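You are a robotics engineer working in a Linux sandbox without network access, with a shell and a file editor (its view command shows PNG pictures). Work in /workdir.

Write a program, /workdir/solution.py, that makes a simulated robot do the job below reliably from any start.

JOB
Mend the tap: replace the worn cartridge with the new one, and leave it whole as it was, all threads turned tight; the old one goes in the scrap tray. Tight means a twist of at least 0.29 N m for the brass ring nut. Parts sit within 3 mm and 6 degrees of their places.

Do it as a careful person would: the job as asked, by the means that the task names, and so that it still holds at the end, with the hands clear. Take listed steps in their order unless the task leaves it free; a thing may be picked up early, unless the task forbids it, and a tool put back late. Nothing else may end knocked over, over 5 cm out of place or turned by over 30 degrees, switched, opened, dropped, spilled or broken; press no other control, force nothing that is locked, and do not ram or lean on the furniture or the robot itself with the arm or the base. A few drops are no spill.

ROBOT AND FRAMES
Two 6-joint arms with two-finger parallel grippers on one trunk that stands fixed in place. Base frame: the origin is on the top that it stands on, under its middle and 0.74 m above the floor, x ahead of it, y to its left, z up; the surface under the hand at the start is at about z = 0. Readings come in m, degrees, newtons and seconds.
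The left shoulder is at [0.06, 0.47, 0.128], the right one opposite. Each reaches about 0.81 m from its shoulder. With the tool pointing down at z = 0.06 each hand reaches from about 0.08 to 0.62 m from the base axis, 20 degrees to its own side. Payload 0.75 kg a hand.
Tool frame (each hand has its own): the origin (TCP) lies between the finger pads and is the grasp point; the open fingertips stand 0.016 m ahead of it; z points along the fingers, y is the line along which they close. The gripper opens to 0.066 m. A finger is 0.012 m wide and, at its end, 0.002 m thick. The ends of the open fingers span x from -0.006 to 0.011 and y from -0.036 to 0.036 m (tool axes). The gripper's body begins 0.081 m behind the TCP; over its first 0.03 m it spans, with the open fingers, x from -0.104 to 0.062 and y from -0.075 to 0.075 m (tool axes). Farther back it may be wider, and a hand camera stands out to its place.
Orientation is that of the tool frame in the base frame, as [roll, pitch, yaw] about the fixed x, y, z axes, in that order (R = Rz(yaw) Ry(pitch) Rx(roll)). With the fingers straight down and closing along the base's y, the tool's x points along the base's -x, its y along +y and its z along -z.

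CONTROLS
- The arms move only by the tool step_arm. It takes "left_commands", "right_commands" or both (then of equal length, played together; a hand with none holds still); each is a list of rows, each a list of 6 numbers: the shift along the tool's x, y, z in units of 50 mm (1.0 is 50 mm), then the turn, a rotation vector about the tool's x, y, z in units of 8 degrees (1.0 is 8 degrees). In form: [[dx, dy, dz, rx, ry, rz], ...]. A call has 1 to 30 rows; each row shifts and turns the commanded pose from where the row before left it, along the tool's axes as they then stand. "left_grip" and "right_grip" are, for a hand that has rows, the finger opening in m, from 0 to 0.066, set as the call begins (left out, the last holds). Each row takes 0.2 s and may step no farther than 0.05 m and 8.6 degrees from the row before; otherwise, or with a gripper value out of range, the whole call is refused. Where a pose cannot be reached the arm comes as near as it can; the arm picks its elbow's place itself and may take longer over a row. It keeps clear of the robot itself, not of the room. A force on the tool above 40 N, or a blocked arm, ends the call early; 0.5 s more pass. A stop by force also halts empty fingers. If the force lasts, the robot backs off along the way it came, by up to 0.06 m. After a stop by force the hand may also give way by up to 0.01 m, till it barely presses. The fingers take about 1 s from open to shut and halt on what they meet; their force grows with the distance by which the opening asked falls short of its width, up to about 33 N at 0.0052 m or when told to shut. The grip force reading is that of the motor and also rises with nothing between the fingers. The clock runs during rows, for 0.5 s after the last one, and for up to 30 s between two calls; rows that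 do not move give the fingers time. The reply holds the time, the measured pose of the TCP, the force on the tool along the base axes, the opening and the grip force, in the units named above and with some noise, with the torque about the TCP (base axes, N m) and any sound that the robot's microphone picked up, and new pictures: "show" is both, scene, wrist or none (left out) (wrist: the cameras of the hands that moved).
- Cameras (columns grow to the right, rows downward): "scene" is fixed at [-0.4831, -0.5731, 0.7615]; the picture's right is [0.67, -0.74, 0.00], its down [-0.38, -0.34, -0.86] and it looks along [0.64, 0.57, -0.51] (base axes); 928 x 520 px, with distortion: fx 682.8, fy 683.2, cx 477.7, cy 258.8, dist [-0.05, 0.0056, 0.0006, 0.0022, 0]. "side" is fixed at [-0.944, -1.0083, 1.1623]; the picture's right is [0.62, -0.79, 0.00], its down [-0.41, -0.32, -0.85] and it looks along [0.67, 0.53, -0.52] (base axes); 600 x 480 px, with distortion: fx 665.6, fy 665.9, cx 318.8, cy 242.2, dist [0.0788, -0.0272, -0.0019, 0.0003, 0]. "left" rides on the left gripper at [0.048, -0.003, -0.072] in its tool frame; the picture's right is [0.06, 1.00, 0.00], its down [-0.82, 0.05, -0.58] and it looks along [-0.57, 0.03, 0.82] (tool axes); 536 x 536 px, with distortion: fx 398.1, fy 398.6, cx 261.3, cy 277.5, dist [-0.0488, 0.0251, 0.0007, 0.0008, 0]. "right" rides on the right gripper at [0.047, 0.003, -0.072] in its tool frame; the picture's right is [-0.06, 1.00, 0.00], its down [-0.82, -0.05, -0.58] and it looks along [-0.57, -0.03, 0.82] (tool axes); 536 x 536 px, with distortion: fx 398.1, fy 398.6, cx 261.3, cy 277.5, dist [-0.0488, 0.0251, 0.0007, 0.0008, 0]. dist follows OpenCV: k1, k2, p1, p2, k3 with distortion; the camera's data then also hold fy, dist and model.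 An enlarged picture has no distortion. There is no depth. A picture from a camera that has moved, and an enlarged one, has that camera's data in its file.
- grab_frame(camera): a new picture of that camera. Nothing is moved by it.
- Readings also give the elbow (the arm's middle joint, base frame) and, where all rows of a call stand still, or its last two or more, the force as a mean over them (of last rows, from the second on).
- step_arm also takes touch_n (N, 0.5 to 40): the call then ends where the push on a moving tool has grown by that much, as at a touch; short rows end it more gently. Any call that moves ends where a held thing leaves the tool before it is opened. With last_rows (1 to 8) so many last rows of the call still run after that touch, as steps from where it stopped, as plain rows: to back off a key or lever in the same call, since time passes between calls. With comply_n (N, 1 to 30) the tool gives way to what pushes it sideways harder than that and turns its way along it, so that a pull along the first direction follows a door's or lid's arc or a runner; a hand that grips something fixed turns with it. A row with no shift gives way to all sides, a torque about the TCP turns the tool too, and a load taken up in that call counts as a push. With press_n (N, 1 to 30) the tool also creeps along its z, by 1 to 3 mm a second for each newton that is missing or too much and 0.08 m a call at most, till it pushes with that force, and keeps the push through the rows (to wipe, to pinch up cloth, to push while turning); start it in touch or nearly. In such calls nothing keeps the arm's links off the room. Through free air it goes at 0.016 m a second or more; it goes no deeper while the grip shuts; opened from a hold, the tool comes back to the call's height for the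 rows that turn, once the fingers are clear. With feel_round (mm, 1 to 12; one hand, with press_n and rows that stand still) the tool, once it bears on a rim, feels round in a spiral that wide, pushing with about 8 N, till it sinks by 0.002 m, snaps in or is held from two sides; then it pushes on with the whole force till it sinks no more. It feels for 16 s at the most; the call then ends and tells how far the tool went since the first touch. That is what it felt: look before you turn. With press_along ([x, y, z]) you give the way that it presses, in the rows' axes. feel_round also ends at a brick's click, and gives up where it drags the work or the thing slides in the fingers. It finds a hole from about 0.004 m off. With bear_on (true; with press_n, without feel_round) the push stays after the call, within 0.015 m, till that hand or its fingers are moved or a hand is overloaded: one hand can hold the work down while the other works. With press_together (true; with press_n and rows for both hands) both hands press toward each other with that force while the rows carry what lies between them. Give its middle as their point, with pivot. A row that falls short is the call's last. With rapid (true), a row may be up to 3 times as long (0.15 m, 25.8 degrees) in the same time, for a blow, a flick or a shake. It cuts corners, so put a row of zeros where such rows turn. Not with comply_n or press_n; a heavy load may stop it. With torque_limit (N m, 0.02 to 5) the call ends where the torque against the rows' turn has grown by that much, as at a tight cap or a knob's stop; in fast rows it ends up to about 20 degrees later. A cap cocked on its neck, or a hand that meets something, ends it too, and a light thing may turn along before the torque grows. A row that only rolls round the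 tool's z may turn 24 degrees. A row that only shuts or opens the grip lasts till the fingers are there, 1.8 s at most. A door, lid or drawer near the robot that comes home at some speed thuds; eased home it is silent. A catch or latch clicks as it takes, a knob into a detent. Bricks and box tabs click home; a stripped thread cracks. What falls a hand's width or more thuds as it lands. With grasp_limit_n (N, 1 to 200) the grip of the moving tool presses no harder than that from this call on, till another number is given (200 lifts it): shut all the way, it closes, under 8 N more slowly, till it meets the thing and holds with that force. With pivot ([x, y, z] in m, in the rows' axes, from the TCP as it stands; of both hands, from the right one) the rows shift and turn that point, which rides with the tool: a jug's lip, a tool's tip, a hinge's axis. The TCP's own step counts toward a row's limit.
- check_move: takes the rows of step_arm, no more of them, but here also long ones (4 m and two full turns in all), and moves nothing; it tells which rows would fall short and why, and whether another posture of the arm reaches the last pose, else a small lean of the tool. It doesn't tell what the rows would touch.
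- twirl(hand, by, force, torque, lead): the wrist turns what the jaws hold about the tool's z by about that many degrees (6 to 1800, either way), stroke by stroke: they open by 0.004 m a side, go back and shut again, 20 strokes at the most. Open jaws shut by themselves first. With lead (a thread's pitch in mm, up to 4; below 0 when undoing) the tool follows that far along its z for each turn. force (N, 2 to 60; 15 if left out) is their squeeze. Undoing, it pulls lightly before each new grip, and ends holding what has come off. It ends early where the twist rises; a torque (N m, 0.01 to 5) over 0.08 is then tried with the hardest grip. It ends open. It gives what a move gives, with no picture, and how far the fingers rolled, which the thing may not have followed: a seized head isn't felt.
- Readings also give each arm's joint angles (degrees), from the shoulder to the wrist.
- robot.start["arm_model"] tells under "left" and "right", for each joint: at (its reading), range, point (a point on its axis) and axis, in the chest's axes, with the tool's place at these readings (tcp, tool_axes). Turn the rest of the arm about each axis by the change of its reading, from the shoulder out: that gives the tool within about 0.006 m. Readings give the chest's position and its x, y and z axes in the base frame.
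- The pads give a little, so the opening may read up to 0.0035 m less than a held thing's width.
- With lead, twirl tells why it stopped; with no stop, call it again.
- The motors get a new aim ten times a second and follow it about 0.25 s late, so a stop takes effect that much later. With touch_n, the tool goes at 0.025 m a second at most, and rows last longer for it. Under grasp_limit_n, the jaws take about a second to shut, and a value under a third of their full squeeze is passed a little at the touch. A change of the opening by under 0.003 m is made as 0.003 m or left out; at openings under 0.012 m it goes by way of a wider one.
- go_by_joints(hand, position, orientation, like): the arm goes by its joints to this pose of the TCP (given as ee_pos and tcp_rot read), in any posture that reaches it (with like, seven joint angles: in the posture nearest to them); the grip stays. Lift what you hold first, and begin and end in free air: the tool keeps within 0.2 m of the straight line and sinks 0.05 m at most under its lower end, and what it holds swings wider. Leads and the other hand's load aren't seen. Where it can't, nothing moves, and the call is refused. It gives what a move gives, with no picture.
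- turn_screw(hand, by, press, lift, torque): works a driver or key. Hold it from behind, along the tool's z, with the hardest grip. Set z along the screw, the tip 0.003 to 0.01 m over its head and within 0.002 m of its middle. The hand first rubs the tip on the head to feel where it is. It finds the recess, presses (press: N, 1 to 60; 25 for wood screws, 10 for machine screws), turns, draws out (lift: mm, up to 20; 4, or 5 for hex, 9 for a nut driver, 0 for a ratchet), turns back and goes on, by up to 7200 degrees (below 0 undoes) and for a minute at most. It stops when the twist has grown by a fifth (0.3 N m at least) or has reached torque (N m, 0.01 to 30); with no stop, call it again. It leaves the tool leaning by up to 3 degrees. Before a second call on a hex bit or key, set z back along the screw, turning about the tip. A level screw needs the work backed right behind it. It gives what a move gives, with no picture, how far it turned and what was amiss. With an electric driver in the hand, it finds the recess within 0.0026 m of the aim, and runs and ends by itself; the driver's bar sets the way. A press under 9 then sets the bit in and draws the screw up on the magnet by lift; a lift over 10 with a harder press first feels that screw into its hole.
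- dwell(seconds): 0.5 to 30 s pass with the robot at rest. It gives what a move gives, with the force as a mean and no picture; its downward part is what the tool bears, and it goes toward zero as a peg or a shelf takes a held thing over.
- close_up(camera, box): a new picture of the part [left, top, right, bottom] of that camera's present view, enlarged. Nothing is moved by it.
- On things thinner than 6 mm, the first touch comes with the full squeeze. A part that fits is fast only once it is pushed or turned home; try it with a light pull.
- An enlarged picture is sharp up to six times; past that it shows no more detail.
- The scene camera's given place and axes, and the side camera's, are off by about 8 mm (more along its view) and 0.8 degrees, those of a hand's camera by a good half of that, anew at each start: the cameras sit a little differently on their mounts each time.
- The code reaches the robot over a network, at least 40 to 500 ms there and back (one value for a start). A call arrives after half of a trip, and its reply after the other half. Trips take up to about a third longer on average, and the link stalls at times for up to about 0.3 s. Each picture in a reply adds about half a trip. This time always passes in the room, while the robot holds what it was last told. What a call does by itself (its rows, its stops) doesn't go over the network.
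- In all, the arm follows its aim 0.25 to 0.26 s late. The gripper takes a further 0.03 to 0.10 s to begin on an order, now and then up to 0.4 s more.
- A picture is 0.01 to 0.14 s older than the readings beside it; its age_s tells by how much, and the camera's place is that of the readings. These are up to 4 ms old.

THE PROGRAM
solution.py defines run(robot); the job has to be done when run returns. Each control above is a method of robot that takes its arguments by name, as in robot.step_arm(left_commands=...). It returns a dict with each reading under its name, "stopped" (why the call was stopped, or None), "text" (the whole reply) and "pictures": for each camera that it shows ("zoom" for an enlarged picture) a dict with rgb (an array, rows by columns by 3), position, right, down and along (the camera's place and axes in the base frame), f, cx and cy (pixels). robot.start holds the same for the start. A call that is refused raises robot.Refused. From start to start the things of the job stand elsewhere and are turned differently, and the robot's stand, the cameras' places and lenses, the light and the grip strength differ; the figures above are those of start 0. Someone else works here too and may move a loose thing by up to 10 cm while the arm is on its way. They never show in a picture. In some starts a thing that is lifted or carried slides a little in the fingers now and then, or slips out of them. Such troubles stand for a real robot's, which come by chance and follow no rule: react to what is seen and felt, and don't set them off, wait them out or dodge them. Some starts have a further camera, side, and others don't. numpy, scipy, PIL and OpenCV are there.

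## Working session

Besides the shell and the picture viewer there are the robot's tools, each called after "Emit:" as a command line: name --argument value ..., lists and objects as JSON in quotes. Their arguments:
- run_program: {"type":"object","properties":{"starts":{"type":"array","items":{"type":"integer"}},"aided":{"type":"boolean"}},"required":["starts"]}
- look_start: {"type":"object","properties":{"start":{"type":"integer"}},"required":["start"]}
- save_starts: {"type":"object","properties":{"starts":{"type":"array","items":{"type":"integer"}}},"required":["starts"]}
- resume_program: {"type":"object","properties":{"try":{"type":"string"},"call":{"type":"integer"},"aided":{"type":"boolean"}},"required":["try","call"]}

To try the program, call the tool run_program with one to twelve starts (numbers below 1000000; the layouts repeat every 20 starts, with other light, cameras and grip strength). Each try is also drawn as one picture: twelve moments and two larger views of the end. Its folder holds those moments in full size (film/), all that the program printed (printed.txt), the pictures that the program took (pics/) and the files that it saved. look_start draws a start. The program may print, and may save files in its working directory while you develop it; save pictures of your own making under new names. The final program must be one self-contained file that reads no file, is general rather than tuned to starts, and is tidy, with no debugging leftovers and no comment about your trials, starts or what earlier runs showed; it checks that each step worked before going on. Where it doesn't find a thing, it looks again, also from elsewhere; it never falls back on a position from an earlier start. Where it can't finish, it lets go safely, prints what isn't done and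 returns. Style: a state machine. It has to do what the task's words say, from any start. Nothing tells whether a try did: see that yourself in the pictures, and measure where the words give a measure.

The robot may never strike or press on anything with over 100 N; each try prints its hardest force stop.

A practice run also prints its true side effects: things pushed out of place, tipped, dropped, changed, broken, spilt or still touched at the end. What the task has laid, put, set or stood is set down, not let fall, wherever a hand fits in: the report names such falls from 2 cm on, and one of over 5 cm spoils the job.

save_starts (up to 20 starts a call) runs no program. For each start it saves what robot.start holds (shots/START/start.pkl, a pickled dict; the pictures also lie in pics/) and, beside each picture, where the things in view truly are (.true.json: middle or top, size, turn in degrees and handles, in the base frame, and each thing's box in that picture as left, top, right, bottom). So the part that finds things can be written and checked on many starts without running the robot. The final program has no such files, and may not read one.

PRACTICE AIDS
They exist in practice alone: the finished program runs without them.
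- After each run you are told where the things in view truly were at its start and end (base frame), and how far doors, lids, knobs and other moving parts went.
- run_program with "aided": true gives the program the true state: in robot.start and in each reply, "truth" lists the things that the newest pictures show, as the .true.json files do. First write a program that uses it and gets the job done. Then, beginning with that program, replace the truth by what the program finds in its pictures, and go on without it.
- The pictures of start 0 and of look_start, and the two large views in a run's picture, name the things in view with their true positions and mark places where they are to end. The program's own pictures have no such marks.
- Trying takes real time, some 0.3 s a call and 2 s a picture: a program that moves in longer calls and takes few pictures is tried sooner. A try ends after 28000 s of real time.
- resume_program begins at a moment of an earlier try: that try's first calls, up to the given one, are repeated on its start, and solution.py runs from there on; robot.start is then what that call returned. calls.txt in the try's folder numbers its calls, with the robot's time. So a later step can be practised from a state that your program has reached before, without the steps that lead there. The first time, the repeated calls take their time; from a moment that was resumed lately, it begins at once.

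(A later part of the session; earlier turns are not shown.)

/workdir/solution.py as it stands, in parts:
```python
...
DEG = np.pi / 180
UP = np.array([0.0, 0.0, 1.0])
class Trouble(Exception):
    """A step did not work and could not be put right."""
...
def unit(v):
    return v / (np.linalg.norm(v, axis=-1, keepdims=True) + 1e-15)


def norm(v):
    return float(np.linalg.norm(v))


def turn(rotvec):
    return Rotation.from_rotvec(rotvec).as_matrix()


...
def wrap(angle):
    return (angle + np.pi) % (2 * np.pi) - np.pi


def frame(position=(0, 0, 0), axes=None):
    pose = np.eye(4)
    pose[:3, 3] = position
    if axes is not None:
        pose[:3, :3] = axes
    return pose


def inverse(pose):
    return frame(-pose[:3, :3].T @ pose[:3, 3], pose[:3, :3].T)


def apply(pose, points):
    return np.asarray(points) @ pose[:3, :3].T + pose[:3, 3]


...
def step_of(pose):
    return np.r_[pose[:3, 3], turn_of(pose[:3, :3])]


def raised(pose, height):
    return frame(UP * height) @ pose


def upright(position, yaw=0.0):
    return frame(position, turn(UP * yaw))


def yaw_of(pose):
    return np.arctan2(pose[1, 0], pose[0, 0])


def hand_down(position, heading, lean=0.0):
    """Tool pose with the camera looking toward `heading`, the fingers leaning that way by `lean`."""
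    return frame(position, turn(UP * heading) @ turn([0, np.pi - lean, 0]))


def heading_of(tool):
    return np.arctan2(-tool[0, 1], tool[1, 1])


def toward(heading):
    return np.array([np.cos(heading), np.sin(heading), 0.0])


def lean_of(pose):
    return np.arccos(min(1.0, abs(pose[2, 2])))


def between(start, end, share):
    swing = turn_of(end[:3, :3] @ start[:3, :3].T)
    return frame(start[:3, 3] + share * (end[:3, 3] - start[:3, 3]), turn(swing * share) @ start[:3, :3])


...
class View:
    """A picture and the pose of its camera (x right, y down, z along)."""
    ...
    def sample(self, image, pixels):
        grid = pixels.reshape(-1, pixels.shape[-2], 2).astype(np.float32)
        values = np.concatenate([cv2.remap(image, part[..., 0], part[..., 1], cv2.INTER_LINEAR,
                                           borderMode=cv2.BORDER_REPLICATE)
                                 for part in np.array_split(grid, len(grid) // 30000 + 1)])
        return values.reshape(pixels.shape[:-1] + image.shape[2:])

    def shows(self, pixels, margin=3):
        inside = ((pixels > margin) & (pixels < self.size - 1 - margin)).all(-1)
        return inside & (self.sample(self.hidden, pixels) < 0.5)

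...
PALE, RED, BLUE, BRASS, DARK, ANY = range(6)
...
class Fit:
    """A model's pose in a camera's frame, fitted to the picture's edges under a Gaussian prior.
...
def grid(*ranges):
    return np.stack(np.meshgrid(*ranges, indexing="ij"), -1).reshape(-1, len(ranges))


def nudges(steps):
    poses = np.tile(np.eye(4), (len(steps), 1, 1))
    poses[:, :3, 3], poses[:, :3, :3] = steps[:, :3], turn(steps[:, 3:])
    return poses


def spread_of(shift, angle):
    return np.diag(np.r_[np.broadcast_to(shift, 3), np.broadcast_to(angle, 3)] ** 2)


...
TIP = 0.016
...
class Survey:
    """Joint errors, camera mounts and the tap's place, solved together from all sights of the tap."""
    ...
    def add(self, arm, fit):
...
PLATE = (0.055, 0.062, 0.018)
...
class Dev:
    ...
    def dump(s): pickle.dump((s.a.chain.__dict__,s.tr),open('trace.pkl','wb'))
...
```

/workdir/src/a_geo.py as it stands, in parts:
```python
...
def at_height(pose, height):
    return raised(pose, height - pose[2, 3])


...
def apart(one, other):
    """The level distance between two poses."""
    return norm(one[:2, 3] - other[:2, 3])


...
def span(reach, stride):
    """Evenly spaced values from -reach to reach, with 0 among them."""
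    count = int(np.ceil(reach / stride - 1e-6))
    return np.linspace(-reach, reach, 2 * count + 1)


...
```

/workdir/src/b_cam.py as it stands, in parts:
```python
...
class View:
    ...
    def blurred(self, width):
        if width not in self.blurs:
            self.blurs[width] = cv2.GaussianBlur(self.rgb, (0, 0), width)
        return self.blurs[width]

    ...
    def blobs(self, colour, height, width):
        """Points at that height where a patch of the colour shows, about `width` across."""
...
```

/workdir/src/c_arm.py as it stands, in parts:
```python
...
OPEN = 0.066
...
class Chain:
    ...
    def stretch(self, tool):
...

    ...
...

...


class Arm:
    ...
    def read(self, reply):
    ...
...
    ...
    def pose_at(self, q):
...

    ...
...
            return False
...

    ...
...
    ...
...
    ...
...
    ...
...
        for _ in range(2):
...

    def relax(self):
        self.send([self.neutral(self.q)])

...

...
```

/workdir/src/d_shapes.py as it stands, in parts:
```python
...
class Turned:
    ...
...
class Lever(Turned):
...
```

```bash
    steps, strength = steps[1:-1], contrast(colours[:, :-2], colours[:, 2:], edges.kinds[:, None])
    middle = strength[:, 1:-1]
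    peaks = (middle >= strength[:, :-2]) & (middle > strength[:, 2:])
    merit = np.where(peaks, np.minimum(middle, 0.25), 0) * np.exp(-(steps[1:-1] / reach) ** 2)
    best, rows = merit.argmax(1) + 1, np.arange(len(pixels))
    a, b, c = (strength[rows, best + k] for k in (-1, 0, 1))
    offsets = steps[best] + 0.25 * np.clip((a - c) / (a - 2 * b + c - 1e-9), -1, 1)
    weights = np.clip((b - 0.02) / 0.08, 0, 1) * (merit.max(1) > 0)
    return pixels + offsets[:, None] * normals, normals, weights


def sweep(view, edges, poses, stride):
    """How well the edges show (up to 1) at each of many poses that lie about `stride` metres apart."""
    if len(edges) < 8:
        return np.zeros(len(poses))
    gap = float(np.clip(round(0.8 * stride * view.scale(poses[len(poses) // 2, :3, 3])), 1.5, 24))
    poses = inverse(view.pose) @ poses
    swings = poses[:, :3, :3].transpose(0, 2, 1)
    points = edges.points @ swings + poses[:, None, :3, 3]
    pixels = view.project(points)
    normals = unit(view.project(points + 1e-4 * edges.normals @ swings) - pixels)
    inner, outer = (view.sample(view.blurred(gap / 2), pixels + side * gap * normals) for side in (-1, 1))
    return (np.clip(contrast(inner, outer, edges.kinds), -0.2, 0.3) * view.shows(pixels)).mean(1) / 0.3


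def search(view, outline, centres, moves, stride):
    """The best score and pose among all `moves` of all `centres`."""
    best = (-1.0, centres[0])
    for centre in centres:
        edges = outline(apply(inverse(centre), view.pose[:3, 3]))
        scores = sweep(view, edges.only(slice(0, None, 2)), centre @ moves, stride)
        if scores.max() > best[0]:
            best = (scores.max(), centre @ moves[scores.argmax()])
    return best


class Fit:
    """A model's pose, fitted to a picture's edges under a Gaussian prior.

    `outline(eye)` gives the model's visible edges; `spread` is the prior's covariance for a nudge of `expected`.
    `share` tells how much of the outline is borne out by the picture.
    """

    NOISE = 0.6

    def __init__(self, view, outline, expected, spread, start=None, reaches=(5, 3, 2.5)):
        whiten = np.linalg.cholesky(np.linalg.inv(spread)).T
        step = np.zeros(6) if start is None else step_of(inverse(expected) @ start)
        prior = inverse(view.pose) @ expected
        self.knowledge, self.share = np.zeros((6, 6)), 0.0
        for reach in reaches:
            pose = prior @ nudge(step)
            edges = outline(inverse(pose)[:3, 3])
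            if len(edges):
                edges = edges.only(view.shows(view.project(apply(pose, edges.points))))
            if len(edges) < 16:
                self.share = 0.0
                break
            seen, normals, weights = nearest_edges(view, edges.moved(pose), reach)

            def misses(trial):
                return ((view.project(apply(prior @ nudge(trial), edges.points)) - seen) * normals).sum(1)

            rates = jacobian(misses, step, [1e-5] * 6)
            for scale in (reach / 2, reach / 3, reach / 4, reach / 5):
                miss = misses(step)
                trust = weights / (1 + (miss / scale) ** 2) ** 2 / max(self.NOISE, scale) ** 2
                self.knowledge = rates.T @ (rates * trust[:, None])
                step = step - np.linalg.solve(self.knowledge + whiten.T @ whiten,
                                              rates.T @ (miss * trust) + whiten.T @ whiten @ step)
            self.share = ((abs(misses(step)) < 0.8) & (weights > 0.25)).mean()
        self.pose = expected @ nudge(step)


# ---------------------------------------------------------------- the fingers, in the tool frame

TIP = 0.016
MIRRORS = (np.array([1, -1, 1]), np.array([1, 1, 1]))


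def finger_lines(width):
    """One finger's three outlines as (start, end, outward); the other finger is its mirror image."""
    y = width / 2 - 0.0002
    back, back_way = np.array([-0.0023, y, TIP]), np.array([-0.371, 0.1047, -1])
    flank, flank_way = np.array([0.00766, y + 0.0018, TIP]), np.array([0.197, 0.4446, -1])
    return ((back + 0.002 * back_way, back + 0.04 * back_way, [-0.3, -1, 0]),
            ([-0.0008, y, TIP], [0.0076, y + 0.0002, TIP + 0.0003], [0, -1, 0.3]),
            (flank + 0.001 * flank_way, flank + 0.014 * flank_way, [1, 0.3, 1]))


def hide_fingers(view, mount, width):
    for mirror in MIRRORS:
        (back, low, _), _, (flank, high, _) = finger_lines(width)
        corners = np.array([back + 1.6 * (low - back), [-0.0026, width / 2, TIP], [0.0094, width / 2, TIP],
                            [0.0094, width / 2 + 0.002, TIP], flank + 3 * (high - flank)])
        pixels = view.project(apply(inverse(mount), corners * mirror))
        aside = pixels[-1, 0] + 400 * mirror[1]
        polygon = np.r_[pixels, [[aside, pixels[-1, 1]], [aside, 2000], [pixels[0, 0], 2000]]]
        cv2.fillPoly(view.hidden, [np.round(polygon).astype(np.int32)], 1.0)
    view.hidden = cv2.dilate(view.hidden, np.ones((9, 9), np.uint8))


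def find_mount(view, tool, width):
    """The camera's true pose in the tool frame, from the fingers' outlines; None where they are not made out."""
    def outline(eye):
        return sum((line_edges(eye, start * mirror, end * mirror, outward * mirror, count, DARK) for mirror in MIRRORS
                    for (start, end, outward), count in zip(finger_lines(width), (16, 8, 12))), NO_EDGES)

    shifts = span(0.015, 0.001)
    _, start = search(view, outline, [tool], nudges(shifts, shifts, shifts), 0.001)
    fit = Fit(view, outline, tool, spread_of(0.006, 0.3 * DEG), start, reaches=(6, 4, 2.5, 2))
    return inverse(fit.pose) @ view.pose if fit.share > 0.7 else None


EOF
cat > c_arm.py <<'EOF'
# ---------------------------------------------------------------- arms

JOINTS = [0, 1, 3, 4, 5, 6]
STICTION = np.array([0.10, 0.58, 0.38, 0.15, 0.22, 0.12]) * DEG   # half width of each joint's dead band
STIFFNESS = np.array([100.0, 250.0, 280.0, 150.0, 250.0, 10.6])   # N m / rad
LINK_MASSES = (0.8, 0.65, 0.7)
OPEN = 0.066
STILL = [0.0] * 6

# Spread of what is calibrated per arm: six joint offsets and three joint compliances.
ARM_SPREAD = np.r_[np.array([1, 2, 3, 3, 3, 7]) * DEG, np.array([0.3, 0.6, 1.5]) * DEG]


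class Chain:
    """Kinematics of one arm."""

    def __init__(self, start, hand):
        model = start["arm_model"][hand]
        chest = frame(start["chest position"], rigid(np.array(start["chest axes"]).T))
        self.home = np.array(model["at"])[JOINTS] * DEG
        self.limits = np.array(model["range"])[JOINTS] * DEG
        self.points = apply(chest, np.array(model["point"])[JOINTS])
        self.axes = unit(np.array(model["axis"])[JOINTS] @ chest[:3, :3].T)
        self.tool = chest @ frame(model["tcp"], rigid(np.array(model["tool_axes"]).T))
        self.shoulder = self.points[1]
        self.hand_length = norm(self.tool[:3, 3] - self.points[4])
        self.length = norm(self.points[2] - self.points[1]) + norm(self.points[4] - self.points[2])

    def links(self, q):
        pose, points, axes = np.eye(4), [], []
        for point, axis, swing in zip(self.points, self.axes, turn(self.axes * (q - self.home)[:, None])):
            points.append(apply(pose, point))
            axes.append(pose[:3, :3] @ axis)
            pose = pose @ frame(point - swing @ point, swing)
        return pose @ self.tool, np.array(points), np.array(axes)

    def pose(self, q):
        return self.links(q)[0]

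    def rates(self, q):
        pose, points, axes = self.links(q)
        return np.r_[np.cross(axes, pose[:3, 3] - points).T, axes.T]

    def joints(self, target, q):
        for _ in range(30):
            pose = self.pose(q)
            miss = np.r_[target[:3, 3] - pose[:3, 3], turn_of(target[:3, :3] @ pose[:3, :3].T)]
            if norm(miss) < 1e-5:
                break
            rates = self.rates(q)
            step = np.linalg.solve(rates.T @ rates + 1e-5 * np.eye(6), rates.T @ miss)
            q = q + step / max(1.0, norm(step) / 0.4)
        return q

    def weight(self, q):
        """Gravity's torque on each joint."""
        pose, points, axes = self.links(q)
        middles = (0.3 * points[1] + 0.7 * points[2], (points[2] + points[4]) / 2, (points[4] + pose[:3, 3]) / 2)
        torque = np.zeros(6)
        for last, mass, middle in zip((1, 2, 4), LINK_MASSES, middles):
            share = (axes * np.cross(middle - points, -9.81 * mass * UP)).sum(1)
            torque[:last + 1] += share[:last + 1]
        return torque

    def wrist(self, tool):
        """Where the wrist is, from the shoulder."""
        return tool[:3, 3] - self.hand_length * tool[:3, 2] - self.shoulder

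    def stretch(self, tool):
        return norm(self.wrist(tool)) / self.length

    def bearing(self, point):
        return np.arctan2(point[1] - self.shoulder[1], point[0] - self.shoulder[0])

    def roll(self, tool):
        """About the angle of the last joint."""
        return wrap(heading_of(tool) - self.bearing(tool[:3, 3]))

    def forearm(self, tool):
        """Points under the forearm."""
        wrist = self.wrist(tool)
        bend = self.length / 2 * np.sqrt(max(1 - self.stretch(tool) ** 2, 0))
        elbow = wrist / 2 + bend * unit(UP - unit(wrist) * unit(wrist)[2])
        return self.shoulder - 0.04 * UP + np.linspace(wrist, elbow, 10)

    def drawn_in(self, tool):
        """The pose, shifted level toward the shoulder as far as is needed to reach it."""
        wrist = self.wrist(tool)
        excess = norm(wrist[:2]) - np.sqrt(max((0.95 * self.length) ** 2 - wrist[2] ** 2, 0.01))
        return frame(-unit(wrist * [1, 1, 0]) * max(excess, 0)) @ tool


class Arm:
    """One arm with its camera, driven in the true frame: its readings are corrected by the calibration."""

    def __init__(self, robot, hand):
        self.robot, self.hand = robot, hand
        self.chain = Chain(robot.start, hand)
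        self.errors = np.zeros(len(ARM_SPREAD))
        self.heard = ""
        self.read(robot.start)
        self.mount = inverse(self.reading) @ View(robot.start["pictures"][hand]).pose
        self.found_mount = None
        self.aim = self.q.copy()
        self.droop = np.zeros(6)

    def read(self, reply):
        angles = np.array(reply[self.hand + "_tcp_rot"]) * DEG
        self.reading = frame(reply[self.hand + "_ee_pos"], Rotation.from_euler("xyz", angles).as_matrix())
        self.q = self.chain.joints(self.reading, np.array(reply[self.hand + "_joint angles"])[JOINTS] * DEG)
        self.width = reply[self.hand + "_width"]
        self.force = reply.get(self.hand + "_mean force", reply[self.hand + "_ft_force"])[2]
        self.twist = reply[self.hand + "_torque"][2]
        self.heard += "".join(line for line in reply["text"].splitlines() if line.startswith("heard"))
        return reply

    def look(self):
        view = View(self.read(self.robot.grab_frame(camera=self.hand))["pictures"][self.hand])
        if self.found_mount is None:
            view.pose = self.mount
            self.found_mount = find_mount(view, np.eye(4), self.width)
            if self.found_mount is not None:
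                self.mount = self.found_mount
        view.pose = self.pose @ self.mount
        hide_fingers(view, self.mount, self.width)
        return view

    @staticmethod
    def bend(errors, weight):
        return errors[:6] + np.r_[0, errors[6], errors[7], 0, errors[8], 0] * weight

    def pose_at(self, q):
        return self.chain.pose(q + self.bend(self.errors, self.chain.weight(q)))

    @property
    def pose(self):
        return self.pose_at(self.q)

    def joints_for(self, target, near):
        bend = self.bend(self.errors, self.chain.weight(near))
        true = self.chain.joints(target, near + bend)
        for _ in range(2):
            bend = self.bend(self.errors, self.chain.weight(true - bend))
        return true - bend

    def reaches(self, tool):
        if self.chain.stretch(tool) > 0.97:
            return False
        q = self.joints_for(tool, np.array([-self.chain.bearing(tool[:3, 3]), 0.3, 1.3, 0, 1.5, self.chain.roll(tool)]))
        return (abs(q - self.chain.limits.mean(1)) < np.diff(self.chain.limits).ravel() / 2 - 4 * DEG).all() \
            and abs(q[3]) < 70 * DEG and q[4] > 15 * DEG

    def neutral(self, q):
        """The aim at which no joint at q strains against its friction."""
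        return q - self.chain.weight(q) * np.array([0, 0.18, 0.17, 0, 0, 0]) * DEG + self.droop

    def send(self, aims, grip=None, hold=0, **options):
        """Play joint aims as rows; says whether a torque limit ended them early."""
        rows, last = [], self.chain.pose(self.aim)
        for aim in aims:
            goal = self.chain.pose(aim)
            step = step_of(inverse(last) @ goal)
            count = int(max(norm(step[:3]) / 0.048, norm(step[3:]) / (8.4 * DEG))) + 1
            poses = [between(last, goal, i / count) for i in range(count + 1)]
            rows += [(step_of(inverse(a) @ b) / np.repeat([0.05, 8 * DEG], 3)).tolist()
                     for a, b in zip(poses, poses[1:])]
            last = goal
        rows += [STILL] * hold
        if grip is not None:
            options[self.hand + "_grip"] = float(grip)
        for first in range(0, len(rows), 30):
            options[self.hand + "_commands"] = rows[first:first + 30]
            stopped = self.read(self.robot.step_arm(**options))["stopped"]
            if stopped:
                self.droop = np.zeros(6)
                self.aim = self.neutral(self.q)
                if "torque_limit" in options:
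                    return True
                raise Trouble(f"the {self.hand} arm was stopped: {stopped}")
        if len(aims):
            self.aim = aims[-1]
        return False

    def course(self, targets, stride):
        """Poses along straight lines through the targets, turning the way that the last joint can."""
        last, poses = self.pose, []
        for target in targets:
            swing = self.chain.roll(target) - self.chain.roll(last) \
                + wrap(self.chain.bearing(target[:3, 3]) - self.chain.bearing(last[:3, 3]))
            level = frame(target[:3, 3], turn(-UP * swing) @ target[:3, :3])
            gap = step_of(inverse(last) @ level)
            count = int(max(norm(gap[:3]) / stride, (norm(gap[3:]) + abs(swing)) / (7.5 * DEG))) + 1
            for share in np.arange(1, count + 1) / count:
                pose = between(last, level, share)
                poses.append(frame(pose[:3, 3], turn(UP * swing * share) @ pose[:3, :3]))
            last = target
        return poses

    def move(self, *targets, stride=0.025, load=None, hold=1, **options):
        """Drive through the targets, leading each joint by its dead band.

        `load` is an upward force that the hand bears in a contact; the joints are aimed so that it does not bend
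        the arm off its course. In free air, how far each joint droops is learnt instead.
        """
        start, q, side, aims = self.q, self.q, np.zeros(6), []
        for pose in self.course(targets, stride):
            before, q = q, self.joints_for(pose, q)
            side = np.clip(side + (q - before) / (0.12 * DEG), -1, 1)
            aims.append(self.neutral(q) + side * STICTION - (load or 0) * self.chain.rates(q)[2] / STIFFNESS)
        self.send(aims, hold=hold, **options)
        if load is None:
            lag = self.aim - self.neutral(self.q)
            moved = (abs(self.q - start) > 0.15 * DEG) & (abs(side) > 0.9)
            self.droop += np.where(moved, 0.6 * (lag - side * STICTION), lag - np.clip(lag, -STICTION, STICTION))

    def settle(self, target, within=0.0006, ahead=0.0):
        """Correct, in free air, until the point `ahead` of the TCP is where it is at the target."""
        for _ in range(8):
            pose = self.pose
            gap = apply(pose, UP * ahead) - apply(target, UP * ahead)
            angle = norm(turn_of(target[:3, :3] @ pose[:3, :3].T))
            if norm(gap[:2]) < within and abs(gap[2]) < within + 0.0005 and angle < 0.3 * DEG + 10 * within:
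                return
            self.move(target, stride=0.01)
        if norm(gap) > within + 0.004:
            raise Trouble(f"the {self.hand} hand does not get to its place")

    def push(self, target, limit, sound=None, stride=0.003):
        """Feel straight up or down toward the target until it is reached, `limit` newtons resist or the sound is heard.

        A push down begins in free air, where the joints' own drag is read. Returns the distance left.
        """
        way = np.sign(target[2, 3] - self.pose[2, 3])
        drag, resistance, self.heard = None if way < 0 else 2.0, 0.0, ""
        for _ in range(int(abs(target[2, 3] - self.pose[2, 3]) / stride) + 25):
            left = way * (target[2, 3] - self.pose[2, 3])
            if left < 0.0006 or resistance > limit or sound and sound in self.heard:
                break
            self.move(raised(target, -way * max(left - stride, -0.001)), load=-way * resistance, hold=2)
            drag = self.force if drag is None else drag
            resistance = max(-way * self.force - drag, 0.0)
        return way * (target[2, 3] - self.pose[2, 3])

    def ease(self, target):
        """Take the strain off what the hand bears on, at its present height, and line up with the target."""
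        for _ in range(2):
            self.move(at_height(target, self.pose[2, 3]), load=0.0)
        self.relax()

    def relax(self):
        self.send([self.neutral(self.q)])

    def spin(self, angle, pace, **options):
        """Turn the last joint alone, by `pace` a row; says whether a torque limit ended it."""
        count = int(np.ceil(abs(angle) / pace))
        return self.send([self.aim + np.eye(6)[5] * angle * (i + 1) / count for i in range(count)], **options)

    def grip(self, opening):
        self.send([], grip=opening, hold=5)


EOF
cat > d_shapes.py <<'EOF'
# ---------------------------------------------------------------- shapes

class Turned:
    """A part that is round about its z axis, with the origin at its foot; sizes are given in mm.

    `solids` are the cylinders (radius, bottom, top) that it fills; `rims` are its circular outlines and `creases`
    the circles that also show against the part itself, both as (radius, height).
    """

    def __init__(self, colour, solids, rims, creases=()):
        self.colour = colour
        self.solids, self.rims, self.creases = (np.array(rows, float) / 1000 for rows in (solids, rims, creases))
        self.radius, self.height = self.solids[:, 0].max(), self.solids[:, 2].max()
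        self.hull = np.array([self.radius * toward(k * np.pi / 4) + UP * z for k in range(8) for z in (0, self.height)])

    def hides(self, points, eye, margin=0.0):
        return np.any([behind_cylinder(points, eye, radius + margin, bottom - margin, top + margin)
                       for radius, bottom, top in self.solids], axis=0)

    def round(self, eye):
        """The edges that show alike however the part is turned."""
        outline = sum((circle_edges(eye, radius, height, self.colour) for radius, height in self.rims), NO_EDGES)
        for radius, bottom, top in self.solids:
            if self.colour != ANY and top - bottom > 0.012:
                outline += flank_edges(eye, radius, bottom + 0.001, top - 0.001, self.colour)
        beyond = outline.points + 0.0005 * outline.normals
        edges = outline.only(~self.hides(beyond + unit(beyond - eye), eye))
        edges = sum((circle_edges(eye, radius, height, ANY) for radius, height in self.creases), edges)
        return edges.only(~self.hides(edges.points, eye, -0.0004))

    def outline(self, eye):
        return self.round(eye)


class Lever(Turned):
    """A round hub with a handle toward -x."""

    def __init__(self, *sizes):
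        super().__init__(*sizes)
        self.hull = np.r_[self.hull, grid(np.linspace(-0.097, -0.037, 5), (-0.011, 0.011), (0.018, 0.034))]

    @staticmethod
    def handle(eye):
        return sum((line_edges(eye, [-0.03, side * 0.0097, 0.0235], [-0.09, side * 0.0097, 0.032], [0, side, 0], 24, ANY)
                    for side in (-1, 1)), NO_EDGES)

    def outline(self, eye):
        hub = self.round(eye)
        return hub.only((hub.points[:, 0] > -0.012) | (abs(hub.points[:, 1]) > 0.013)) + self.handle(eye)


CARTRIDGE = [(17.5, 0, 36), (16.5, 36, 37), (12, 37, 56), (11, 56, 57), (4.8, 57, 75)]
SHAPES = {
    "worn cartridge": Turned(ANY, CARTRIDGE, [(17.4, 1), (17.4, 36), (11.8, 56)], [(4.8, 74)]),
    "new cartridge": Turned(BLUE, CARTRIDGE, [(17.4, 6), (17.4, 36), (11.8, 56)], [(4.8, 74)]),
    "ring nut": Turned(YELLOW, [(24.2, 0, 20)], [(24.2, 0.5), (23.8, 19.5)], [(12.4, 20)]),
    "white ring": Turned(PALE, [(20.6, 0, 9)], [(20.6, 0.5), (20.6, 8.5)], [(13.5, 9)]),
    "dome": Turned(ANY, [(27.3, 0, 34), (25.4, 34, 36.6), (21.5, 36.6, 39)], [], [(21.5, 39), (25.5, 36.6), (12.7, 39)]),
    "lever": Lever(ANY, [(23.8, 0, 24.5), (21, 24.5, 27)], [], [(21, 27), (23.6, 24.5), (8.2, 27)]),
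    "button": Turned(RED, [(6.5, 0, 8), (10.8, 8, 15), (9.8, 15, 16)], [(10.8, 8.5), (10.8, 15)]),
}

PLATE = (0.055, 0.062, 0.018)
SPOUT = ((-0.128, -0.019, 0.04), (0, 0.019, 0.085))
COLLAR_TOP, BUTTON_TOP = 0.111, 0.1745
TRAY = (0.065, 0.055, 0.03)
TRAY_FLOOR = 0.004
LEAFLET = (0.0965, 0.21, 0.265)
LEAFLET_RIDGE = 0.028


def tap_outline(eye):
    """The whole tap's foot plate and button; its spout points toward -x."""
    plate = slab_edges(eye, PLATE, 0.006, PALE)
    hidden = behind_cylinder(plate.points, eye, 0.031, 0.02, 0.14) | behind_box(plate.points, eye, *SPOUT) \
        | behind_cylinder(plate.points, eye, 0.026, 0.14, 0.168) \
        | behind_box(plate.points, eye, (-0.1, -0.015, 0.15), (0, 0.015, 0.177))
    rim = circle_edges(eye, 0.011, BUTTON_TOP, RED)
    return plate.only(~hidden) + rim.only(((eye - rim.points)[:, :2] * rim.points[:, :2]).sum(1) < 5e-5)


def tap_with_spout(eye):
    """The tap's outline with the sides of its spout, which tell how it is turned."""
    return sum((line_edges(eye, [-0.06, side * 0.015, 0.066], [-0.12, side * 0.015, 0.081], [0, side, 0], 24, PALE)
                for side in (-1, 1)), tap_outline(eye))


def tray_outline(eye):
    return slab_edges(eye, TRAY, 0.014, YELLOW)


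def leaflet_outline(eye):
    """The printed face of the standing leaflet, which looks toward -x."""
    depth, width, height = LEAFLET
    corners = np.array([[-depth, -width, 0], [-depth, width, 0], [LEAFLET_RIDGE, width, height],
                        [LEAFLET_RIDGE, -width, height]])
    return sum((line_edges(eye, 0.93 * a + 0.07 * b, 0.07 * a + 0.93 * b, a + b - 2 * corners.mean(0), 12, PALE)
                for a, b in zip(corners, np.roll(corners, -1, 0))), NO_EDGES)


# ---------------------------------------------------------------- finding things

def tap_under(view, button, yaws, tilt):
    """Score and pose of a tap whose button shows where that point does, for a view that may be off by `tilt`."""
    eye, top = view.pose[:3, 3], frame(UP * BUTTON_TOP)
    centres = [upright(eye + (button - eye) * depth, yaw) @ inverse(top)
               for yaw in yaws for depth in 1 + span(tilt, 0.07)]
    tilts = span(tilt, 2 * DEG)
    _, pose = search(view, tap_with_spout, centres, top @ nudges(roll=tilts, pitch=tilts) @ inverse(top), 0.005)
    centres = [frame(unit(button - eye) * depth) @ pose for depth in span(0.012, 0.006)]
    tilts = span(2 * DEG, 0.7 * DEG)
    moves = top @ nudges(roll=tilts, pitch=tilts, yaw=span(6 * DEG, 2 * DEG)) @ inverse(top)
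    return search(view, tap_with_spout, centres, moves, 0.002)


def find_leaflet(views):
    """The leaflet's pose that agrees best with all views, and its mean score in the best two."""
    def scores(poses, stride):
        return np.array([np.concatenate([sweep(view, outline, part, stride) for part in np.array_split(poses, 40)])
                         for view in views])

    outline = leaflet_outline(np.array([-1.0, 0.0, 0.6]))
    poses = nudges(np.arange(-0.1, 0.8, 0.03), span(0.8, 0.03), yaw=span(100 * DEG, 10 * DEG))
    shifts = span(0.03, 0.0075)
    around = nudges(shifts, shifts, yaw=span(9 * DEG, 1.5 * DEG))
    poses = np.concatenate([pose @ around for pose in poses[np.argsort(-scores(poses, 0.025).sum(0))[:8]]])
    fine = scores(poses, 0.012)
    best = fine.sum(0).argmax()
    return poses[best], np.sort(fine[:, best])[-2:].mean()


def find_part(view, shape, guess, doubt, tilt=0.5 * DEG, rise=0.0015):
    """The fit of an upright part within `doubt` of where it is guessed to stand."""
    pose, tile = guess, min(doubt, 0.02)
    if doubt > 0.005:
        tiles = span(doubt - tile, 2 * tile)
        _, pose = search(view, shape.round, guess @ nudges(tiles, tiles), nudges(span(tile, 0.002), span(tile, 0.002)),
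                         0.002)
    shifts = span(min(doubt, 0.003), 0.0005)
    _, pose = search(view, shape.round, [pose], nudges(shifts, shifts, span(2 * rise, 0.001)), 0.0006)
    if isinstance(shape, Lever):
        yaws = span(180 * DEG if doubt > 0.03 else 12 * DEG, 1.5 * DEG)
        _, pose = search(view, shape.handle, pose @ nudges(yaw=yaws), nudges(), 0.0015)
    return Fit(view, shape.outline, at_height(pose, guess[2, 3]), spread_of((0.003, 0.003, rise), (tilt, tilt, 2 * DEG)),
               pose)


def find_tray(view, guess, doubt):
    """Score and pose of the tray within `doubt` of the guess."""
    shifts = span(doubt, 0.008)
    _, pose = search(view, tray_outline, guess @ nudges(yaw=span(90 * DEG, 9 * DEG)), nudges(shifts, shifts), 0.008)
    shifts = span(0.008, 0.002)
    return search(view, tray_outline, [pose], nudges(shifts, shifts, yaw=span(9 * DEG, 3 * DEG)), 0.003)


EOF
cat > e_survey.py <<'EOF'
# ---------------------------------------------------------------- calibration on the tap

def carry_over(pose):
    """The matrix that turns a nudge of frame A into the nudge of a frame that sits at `pose` in A."""
    back = inverse(pose)
    axes, cross = back[:3, :3], np.cross(np.eye(3), back[:3, 3])
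    return np.block([[axes, cross @ axes], [np.zeros((3, 3)), axes]])


class Survey:
    """Joint errors, camera mounts and the tap's place, solved together from all sights of the tap."""

    SLACK = spread_of(0.0003, 0.08 * DEG)
    MOUNT_SPREAD = np.r_[[0.0003] * 3, [0.25 * DEG] * 3]
    SIZE = len(ARM_SPREAD) + 6

    def __init__(self, arms, tap):
        self.arms, self.sights = list(arms), []
        self.prior = np.r_[np.zeros(self.SIZE * len(self.arms)), tap[:2, 3], yaw_of(tap)]
        self.scale = np.r_[np.tile(np.r_[ARM_SPREAD, self.MOUNT_SPREAD], len(self.arms)), 0.03, 0.03, 10 * DEG]
        self.values = self.prior.copy()
        self.spread = np.diag(self.scale ** 2)

    @property
    def tap(self):
        return self.tap_for(self.values)

    @staticmethod
    def tap_for(values):
        return upright([values[-3], values[-2], 0], values[-1])

    def share(self, arm, values):
        first = self.SIZE * self.arms.index(arm)
        return values[first:first + self.SIZE]

    def mount_for(self, arm, values):
        return raised(nudge(self.share(arm, values)[-6:]), TIP) @ raised(arm.found_mount, -TIP)

    def seen_from(self, arm, q, weight, values):
        tool = arm.chain.pose(q + Arm.bend(self.share(arm, values), weight))
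        return inverse(tool @ self.mount_for(arm, values)) @ self.tap_for(values)

    def slack(self, arm, seen):
        over = carry_over(arm.mount @ seen)
        return over @ self.SLACK @ over.T

    def doubt(self, arm):
        """The covariance of where the arm's camera should see the tap now."""
        weight = arm.chain.weight(arm.q)
        seen = self.seen_from(arm, arm.q, weight, self.values)
        rates = jacobian(lambda v: step_of(inverse(seen) @ self.seen_from(arm, arm.q, weight, v)),
                         self.values, self.scale * 1e-3)
        return rates @ self.spread @ rates.T + self.slack(arm, seen)

    def add(self, arm, view, fit):
        seen = inverse(view.pose) @ fit.pose
        doubt = np.linalg.inv(fit.knowledge + np.linalg.inv(spread_of(0.1, 1.0))) + self.slack(arm, seen)
        self.sights.append((arm, arm.q, arm.chain.weight(arm.q), inverse(seen),
                            np.linalg.cholesky(np.linalg.inv(doubt)).T))

        def misses(values):
            return np.concatenate([(values - self.prior) / self.scale] + [
                whiten @ step_of(back @ self.seen_from(who, q, weight, values))
                for who, q, weight, back, whiten in self.sights])

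        solution = least_squares(misses, self.values, x_scale=self.scale, loss="soft_l1", f_scale=2.0, max_nfev=8)
        self.values = solution.x
        self.spread = np.linalg.inv(solution.jac.T @ solution.jac)
        for each in self.arms:
            if each.found_mount is not None:
                each.errors, each.mount = self.share(each, self.values)[:-6], self.mount_for(each, self.values)


EOF
cat > /workdir/dev/t10.py <<'EOF'
import sys,time,pickle,json,glob
for f in ('a_geo','b_cam','c_arm','d_shapes'): exec(open(f'/workdir/src/{f}.py').read())
np.set_printoptions(precision=3, suppress=True, linewidth=200)
for s in range(20):
    st=pickle.load(open(f'/workdir/shots/{s}/start.pkl','rb')); T={}
    for f in glob.glob(f'/workdir/shots/{s}/pics/*.true.json'):
        for t in json.load(open(f))['things']:
            if 'centre' in t: T[t['name']]=t
    out=[]
    t0=time.time()
    for cam in ('scene','side'):
        v=View(st['pictures'][cam]); tp=np.array(T['chrome dome']['centre'])
        c=[b for b in v.blobs(RED,BUTTON_TOP,0.02) if -0.2<b[0]<0.7 and abs(b[1])<0.8]
        r=sorted([tap_under(v,b,span(175*DEG,10*DEG),0) for b in c],key=lambda x:-x[0])
        out.append(' '.join('%.2f/%dmm/%d'%(a,norm(p[:2,3]-tp[:2])*1e3,yaw_of(p)/DEG) for a,p in r[:2]))
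        n=np.array(T['new cartridge']['centre']); out.append('B'+str([int(norm(b[:2]-n[:2])*1e3) for b in v.blobs(BLUE,0.028,0.04) if -0.2<b[0]<0.7 and abs(b[1])<0.8]))
        out.append('Y'+str([b[:2].round(2).tolist() for b in v.blobs(YELLOW,0.015,0.11) if -0.2<b[0]<0.7 and abs(b[1])<0.8]))
    t1=time.time()
    p,sc=find_leaflet([View(st['pictures'][c]) for c in ('scene','left')]); L=T['tap leaflet']
    print(s,*out,'| leaf %.2f'%sc,((p[:2,3]-L['centre'][:2])*1e3).round(),round(yaw_of(p)/DEG-L['yaw']-90),'%.1f %.1f'%(t1-t0,time.time()-t1))
EOF
python3 /workdir/dev/t10.py
```

```text
0 0.51/24mm/21 B[17] Y[[0.28, -0.18]]  B[9] Y[[0.3, -0.18]] | leaf 0.48 [-9.  6.] 2 0.1 1.0
1 0.58/10mm/21 B[5] Y[[0.18, -0.12]] 0.89/4mm/0 B[4] Y[[0.18, -0.11]] | leaf 0.50 [ 13. -13.] -1 0.1 1.0
2 0.80/31mm/-3 B[17] Y[[0.17, -0.14]] 0.79/14mm/-1 0.25/279mm/112 B[11] Y[[0.15, -0.15]] | leaf 0.35 [21. 13.] 0 0.2 0.9
3 0.57/13mm/-5 B[19] Y[[0.13, -0.14]] 0.81/15mm/3 B[27] Y[[0.14, -0.1]] | leaf 0.39 [-17. -25.] -2 0.1 1.1
4 0.45/12mm/-161 B[16] Y[[0.2, -0.13]] 0.63/31mm/-9 B[] Y[[0.18, -0.11]] | leaf 0.48 [10. -8.] 0 0.1 1.1
5 0.50/14mm/4 0.25/319mm/-21 B[23] Y[[0.36, -0.12]] 0.66/19mm/7 B[8] Y[[0.34, -0.08]] | leaf 0.46 [10. -3.] -1 0.2 1.0
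6 0.63/7mm/-5 B[5] Y[[0.21, -0.16]] 0.31/23mm/-99 B[16] Y[[0.18, -0.17]] | leaf 0.56 [18. 11.] -3 0.1 0.9
7 0.48/3mm/0 B[17] Y[[0.1, -0.16]] 0.89/15mm/0 B[8] Y[[0.13, -0.16]] | leaf 0.62 [-9. 10.] 1 0.1 1.0
8 0.87/41mm/-1 0.27/339mm/-64 B[24] Y[[0.39, -0.13]] 0.88/8mm/0 B[21] Y[[0.31, -0.11]] | leaf 0.40 [58. -4.] -2 0.2 0.9
9 0.47/13mm/-157 B[20] Y[[0.13, -0.15]] 0.88/26mm/-4 B[27] Y[[0.1, -0.12]] | leaf 0.42 [  2. -40.] -1 0.1 0.9
10 0.93/12mm/2 0.24/244mm/108 B[14] Y[[0.12, -0.18]] 0.68/11mm/-3 B[3] Y[[0.11, -0.19]] | leaf 0.26 [396.  89.] 26 0.2 0.9
11 0.77/23mm/0 0.20/336mm/77 B[18] Y[[0.19, -0.17]] 0.90/15mm/1 B[10] Y[[0.17, -0.16]] | leaf 0.56 [13. -6.] 1 0.2 0.9
12 0.93/18mm/-2 B[19] Y[[0.12, -0.1]]  B[22] Y[[0.1, -0.15]] | leaf 0.55 [26.  3.] 1 0.1 0.9
13 0.69/15mm/-5 B[4] Y[[0.17, -0.14]] 0.88/19mm/-1 0.23/246mm/-48 B[7] Y[[0.16, -0.15]] | leaf 0.44 [36. 41.] -13 0.2 0.9
14 0.83/16mm/0 B[5] Y[[0.07, -0.15]] 0.87/9mm/0 B[18] Y[[0.06, -0.15]] | leaf 0.52 [-4. -5.] 0 0.1 0.8
15 0.80/41mm/-2 B[30] Y[[0.3, -0.18]] 0.44/4mm/155 0.27/270mm/155 B[9] Y[[0.3, -0.13]] | leaf 0.38 [-17.  -1.] 1 0.2 0.9
16 0.54/19mm/-2 B[7] Y[[0.12, -0.14]] 0.81/19mm/0 B[12] Y[[0.14, -0.15]] | leaf 0.38 [26.  9.] 0 0.1 1.1
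17 0.82/49mm/-2 B[39] Y[[0.18, -0.04]] 0.93/8mm/0 0.22/298mm/155 B[17] Y[] | leaf 0.35 [-13.  14.] -2 0.2 0.9
18 0.66/18mm/-5 B[16] Y[[0.18, -0.28]] 0.79/45mm/-5 B[30] Y[[0.2, -0.24]] | leaf 0.33 [  67. -103.] 95 0.1 0.9
19 0.37/14mm/-108 B[5] Y[[0.39, -0.16]] 0.76/16mm/2 B[20] Y[[0.36, -0.16]] | leaf 0.53 [8. 9.] 2 0.1 0.9
```

```bash
cd /workdir/src && python3 - <<'EOF'
import re
s=open('c_arm.py').read()
a=s.index('    def course(self'); b=s.index('    def move(self')
s=s[:a]+s[b:]
s=s.replace("for pose in self.course(targets, stride):","for pose in self.chain.course([self.pose, *targets], stride):")
s=s.replace('''

class Arm:''','''
    def course(self, stops, stride):
        """Poses from stop to stop, swinging round the shoulder and rolling the way that the last joint can."""
        def split(tool):
            bearing, roll = self.bearing(tool[:3, 3]), self.roll(tool)
            return np.array([bearing, roll]), inverse(upright(self.shoulder, bearing)) @ tool @ upright(0, roll)

        poses = []
        for (first, start), (last, end) in zip(map(split, stops), map(split, stops[1:])):
            gap, (swing, spin) = step_of(inverse(start) @ end), last - first
            length = np.hypot(norm(gap[:3]), swing * max(start[0, 3], end[0, 3]))
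            count = int(max(length / stride, (norm(gap[3:]) + abs(swing + spin)) / (7.5 * DEG))) + 1
            for share in np.arange(1, count + 1) / count:
                bearing, roll = first + share * (last - first)
                poses.append(upright(self.shoulder, bearing) @ between(start, end, share) @ upright(0, -roll))
        return poses


class Arm:''')
open('c_arm.py','w').write(s)
EOF
cat > f_room.py <<'EOF'
# ---------------------------------------------------------------- the room: obstacles, free places and ways

SAFE_HEIGHT = 0.32
YAWS = np.arange(24) * 15 * DEG
NO_POINTS = np.zeros((0, 3))


def solid(pose, normals, offsets):
    """A convex obstacle as 13 planes (normal and offset); it reaches down to the table."""
    normals = unit(np.array(normals, float)) @ pose[:3, :3].T
    return np.resize(np.c_[normals, offsets + normals @ pose[:3, 3]], (13, 4))


def post(pose, radius, top):
    return solid(pose, [toward(k * np.pi / 6) for k in range(12)] + [UP], [radius] * 12 + [top])


def block(pose, low, high):
    return solid(pose, np.r_[-np.eye(3)[:2], np.eye(3)], [-low[0], -low[1], *high])


def wedge(pose, margin):
    """The standing leaflet."""
    depth, width, height = LEAFLET
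    faces = unit(np.array([[-height, 0, depth + LEAFLET_RIDGE], [height, 0, depth - LEAFLET_RIDGE]]))
    return solid(pose, [*faces, [0, 1, 0], [0, -1, 0], UP],
                 np.r_[abs(faces[:, 0]) * depth, width, width, height - margin] + margin)


def hand_points(opening):
    """Points on the fingers, their rail, the camera's bracket and the wrist, in the tool frame."""
    fingers = [(x, side * (opening / 2 + y), TIP - 0.076 * s) for s in np.linspace(0, 1, 7) for side in (-1, 1)
               for x in (-0.003 - 0.028 * s, 0.0094 + 0.015 * s) for y in (0.008 * s, 0.002 + 0.034 * s)]
    return np.r_[fingers, grid(span(0.035, 0.035), span(0.078, 0.02), (-0.075, -0.13)),
                 grid(np.linspace(-0.115, 0.065, 10), span(0.03, 0.03), (-0.068, -0.15)),
                 grid((0.04, 0.065), span(0.03, 0.03), (-0.058,)), grid((-0.04, 0.04), (-0.04, 0.04), (-0.2,))]


def round_about(position, grip):
    """All tool poses that hold an upright part at that position; `grip` is the tool's pose in the part's frame."""
    return [upright(position, yaw) @ grip for yaw in YAWS]


def vantages(arm, point, distance, back, rolls=(0, -45, 45, -90, 90)):
    """Tool poses from which the camera sees the point; the hand leans where the point is far."""
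    return [hand_down(point, arm.chain.bearing(point), lean * DEG) @ upright(0, -roll * DEG) @ frame([back, 0, -distance])
            for lean in (0, 10, 20, 30, 40, 50) for roll in rolls]


class Room:
    """What stands on the table, where the table is bare, and how a hand gets about."""

    CELL = 0.01

    def __init__(self, arms):
        pole = frame(UP * 0.07, turn([0, -19 * DEG, 0]))
        self.solids = {"robot": [post(frame(), 0.056, 0.045), post(frame(), 0.045, 0.095), post(pole, 0.028, 0.6)]}
        for arm in arms:
            base = at_height(frame(arm.chain.shoulder), 0)
            self.solids["robot"] += [post(base, 0.115, 0.02), post(base, 0.075, 0.17),
                                     block(base, (-0.22, -0.06), (0, 0.06, 0.06))]
        self.cells = grid(np.arange(-0.3, 0.7, self.CELL), span(0.8, self.CELL), (0.0,))
        self.free = np.zeros(len(self.cells))
        self.charted = False

    def set_tap(self, tap):
        self.solids["tap"] = [block(tap, -np.array(PLATE), PLATE), block(tap, *SPOUT), post(tap, 0.028, COLLAR_TOP)]

    def set_part(self, part):
        self.solids[part.name] = [post(part.pose, radius, top) for radius, _, top in part.shape.solids[::2]]
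        if isinstance(part.shape, Lever):
            self.solids[part.name].append(block(part.pose, (-0.097, -0.011), (0, 0.011, 0.034)))

    def chart(self, views, tap):
        """Note how far round each cell the table is seen to be bare: of the colour that it has round the tap."""
        bare = np.zeros(len(self.cells), bool)
        near = abs(np.linalg.norm(self.cells - tap[:3, 3], axis=1) - 0.15) < 0.06
        for view in views:
            pixels = view.pixels(self.cells)[:, None]
            shown, colours = view.shows(pixels)[:, 0], view.sample(view.blurred(1.0), pixels)[:, 0] + 5
            tints = colours / colours.sum(1, keepdims=True)
            if (shown & near).sum() > 200:
                bare |= shown & (np.linalg.norm(tints - np.median(tints[shown & near], 0), axis=1) < 0.05)
        image = bare.reshape(len(np.unique(self.cells[:, 0])), -1).astype(np.uint8)
        self.free = cv2.distanceTransform(image, cv2.DIST_L2, 5).ravel() * self.CELL
        self.charted = True

    def distances(self, points, skip=()):
        """How far each point is from the nearest obstacle."""
        planes = np.array([each for name, solids in self.solids.items() if name not in skip for each in solids])
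        return np.min([(points @ each[:, :3].T - each[:, 3]).max(-1) for each in planes], axis=0)

    def clearances(self, arm, tools, opening, load=NO_POINTS, skip=()):
        """The room left round hand, forearm and load at each tool pose."""
        points = np.r_[hand_points(opening), load]
        return self.distances(np.array([np.r_[apply(tool, points), arm.chain.forearm(tool)] for tool in tools]),
                              skip).min(1)

    def best(self, arm, tools, opening, load=NO_POINTS, skip=(), need=0.008, headroom=0.05):
        """The roomiest and plainest of the tool poses that the arm reaches, or None."""
        tools = [tool for tool in tools if arm.chain.stretch(raised(tool, headroom)) < 0.97]
        if not tools:
            return None
        gaps = self.clearances(arm, tools, opening, load, skip)
        costs = [0.004 * abs(arm.chain.roll(tool)) + 0.04 * lean_of(tool) for tool in tools] - np.minimum(gaps, 0.03)
        return next((tools[i] for i in np.argsort(costs) if gaps[i] > need and arm.reaches(tools[i])), None)

    def places(self, radius, cost, skip=()):
        """Bare places for a part of that radius, the cheapest first."""
        cells = self.cells[self.free > radius + 0.012]
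        cells = cells[self.distances(cells, skip) > radius + 0.028]
        return cells[np.argsort([cost(cell) for cell in cells])]

    def travel(self, arm, target, opening=None, load=NO_POINTS):
        """Take the hand to the target: up, across and down, as low as is clear."""
        start, width = arm.pose, max(arm.width, opening or 0)
        need = min(0.02, self.clearances(arm, [start, target], width, load).min() - 0.002)
        level = max(start[2, 3], target[2, 3])
        if not self.charted and apart(start, target) > 0.15:
            level = max(level, SAFE_HEIGHT)
        heights = np.arange(level, 0.38, 0.02)
        if self.charted:
            heights = np.r_[heights, np.arange(level, min(start[2, 3], target[2, 3]), -0.03)]
        for height in heights:
            route = [arm.chain.drawn_in(at_height(end, height)) for end in (start, target)] + [target]
            if self.clearances(arm, arm.chain.course([start] + route, 0.015), width, load).min() > need:
                arm.move(*route, stride=0.02 if len(load) else 0.03, grip=opening)
                return
        raise Trouble(f"no clear way for the {arm.hand} hand")


EOF
cat > g_job.py <<'EOF'
# ---------------------------------------------------------------- the job

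NUT_PITCH = 0.00133
NUT_TWIST = 0.48        # N m beyond the wrist's own friction; the job asks for 0.29
LEAST_NUT_TWIST = 0.36


class Part:
    """A loose part of the tap; heights are those of its foot, or from its foot."""

    def __init__(self, name, seat, bite, grasp, width, prod=None, share=0.4):
        self.name, self.shape = name, SHAPES[name]
        self.seat = seat        # where it belongs on the tap
        self.bite = bite        # how far above its seat it begins to resist
        self.grasp = grasp      # where the TCP takes it
        self.width = width      # what the gripper then reads
        self.prod = prod        # the opening with which the fingertips press on its top
        self.share = share      # how much of its outline has to show
        self.opening = min(OPEN, width + 0.022)
        self.yaw = 0.0          # how it is turned on the tap
        self.pose = None
        self.grip = None        # the tool's pose in its frame, while it is held

    def grips(self, leans=(0,)):
        return [hand_down(UP * (self.grasp + 0.003 * abs(lean) / 40), 0, lean * DEG) for lean in leans]

    def tools(self, pose, grip):
        """The tool poses with which it can be held at a pose; the lever's handle stays in the camera's view."""
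        if isinstance(self.shape, Lever):
            return [pose @ upright(0, np.pi) @ grip]
        return round_about(pose[:3, 3], grip)

    @property
    def load(self):
        return apply(inverse(self.grip), self.shape.hull)

    @property
    def hover(self):
        """How far above its grasp the fingertips are clear of it."""
        return max(self.shape.height + TIP + 0.014 - self.grasp, 0.025)


class Mender:
    """The state machine: each state does one step, checks it and names the next state."""

    TRIES = 4

    def __init__(self, robot):
        self.robot = robot
        self.arms = [Arm(robot, hand) for hand in ("left", "right")]
        self.room = Room(self.arms)
        self.old = Part("worn cartridge", 0.082, 0.025, 0.056, 0.0226)
        self.new = Part("new cartridge", 0.082, 0.025, 0.056, 0.0226, prod=0.027)
        self.nut = Part("ring nut", 0.103, 0.004, 0.019, 0.048)
        self.lever = Part("lever", 0.140, 0.002, 0.023, 0.0473, prod=0.028)
        self.build = [self.new, self.nut, Part("white ring", 0.123, 0.0, 0.0178, 0.0408),
                      Part("dome", 0.100, 0.002, 0.032, 0.053, prod=0.032), self.lever,
                      Part("button", 0.160, 0.002, 0.0255, 0.0203, prod=0.012)]
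        self.stack = [self.old] + self.build[1:]    # what is on the tap, from the bottom up
        self.scrapped = False
        self.sights, self.survey, self.tray = [], None, None
        self.worker = self.arm = self.part = self.goal = None
        self.troubles = {}

    def run(self):
        state = "look_round"
        while state:
            try:
                state = getattr(self, state)()
            except Trouble as trouble:
                state = self.after(state, trouble)

    def after(self, state, trouble):
        """The state that follows a failed one."""
        print(f"{state}: {trouble}")
        key = (state, self.part)
        self.troubles[key] = self.troubles.get(key, 0) + 1
        if state == "give_up":
            return None
        if self.troubles[key] >= self.TRIES:
            return "give_up"
        return "recover" if self.part else "look_round"

    @property
    def tap(self):
        return self.survey.tap

    # ------------------------------------------------------------ getting about

    @staticmethod
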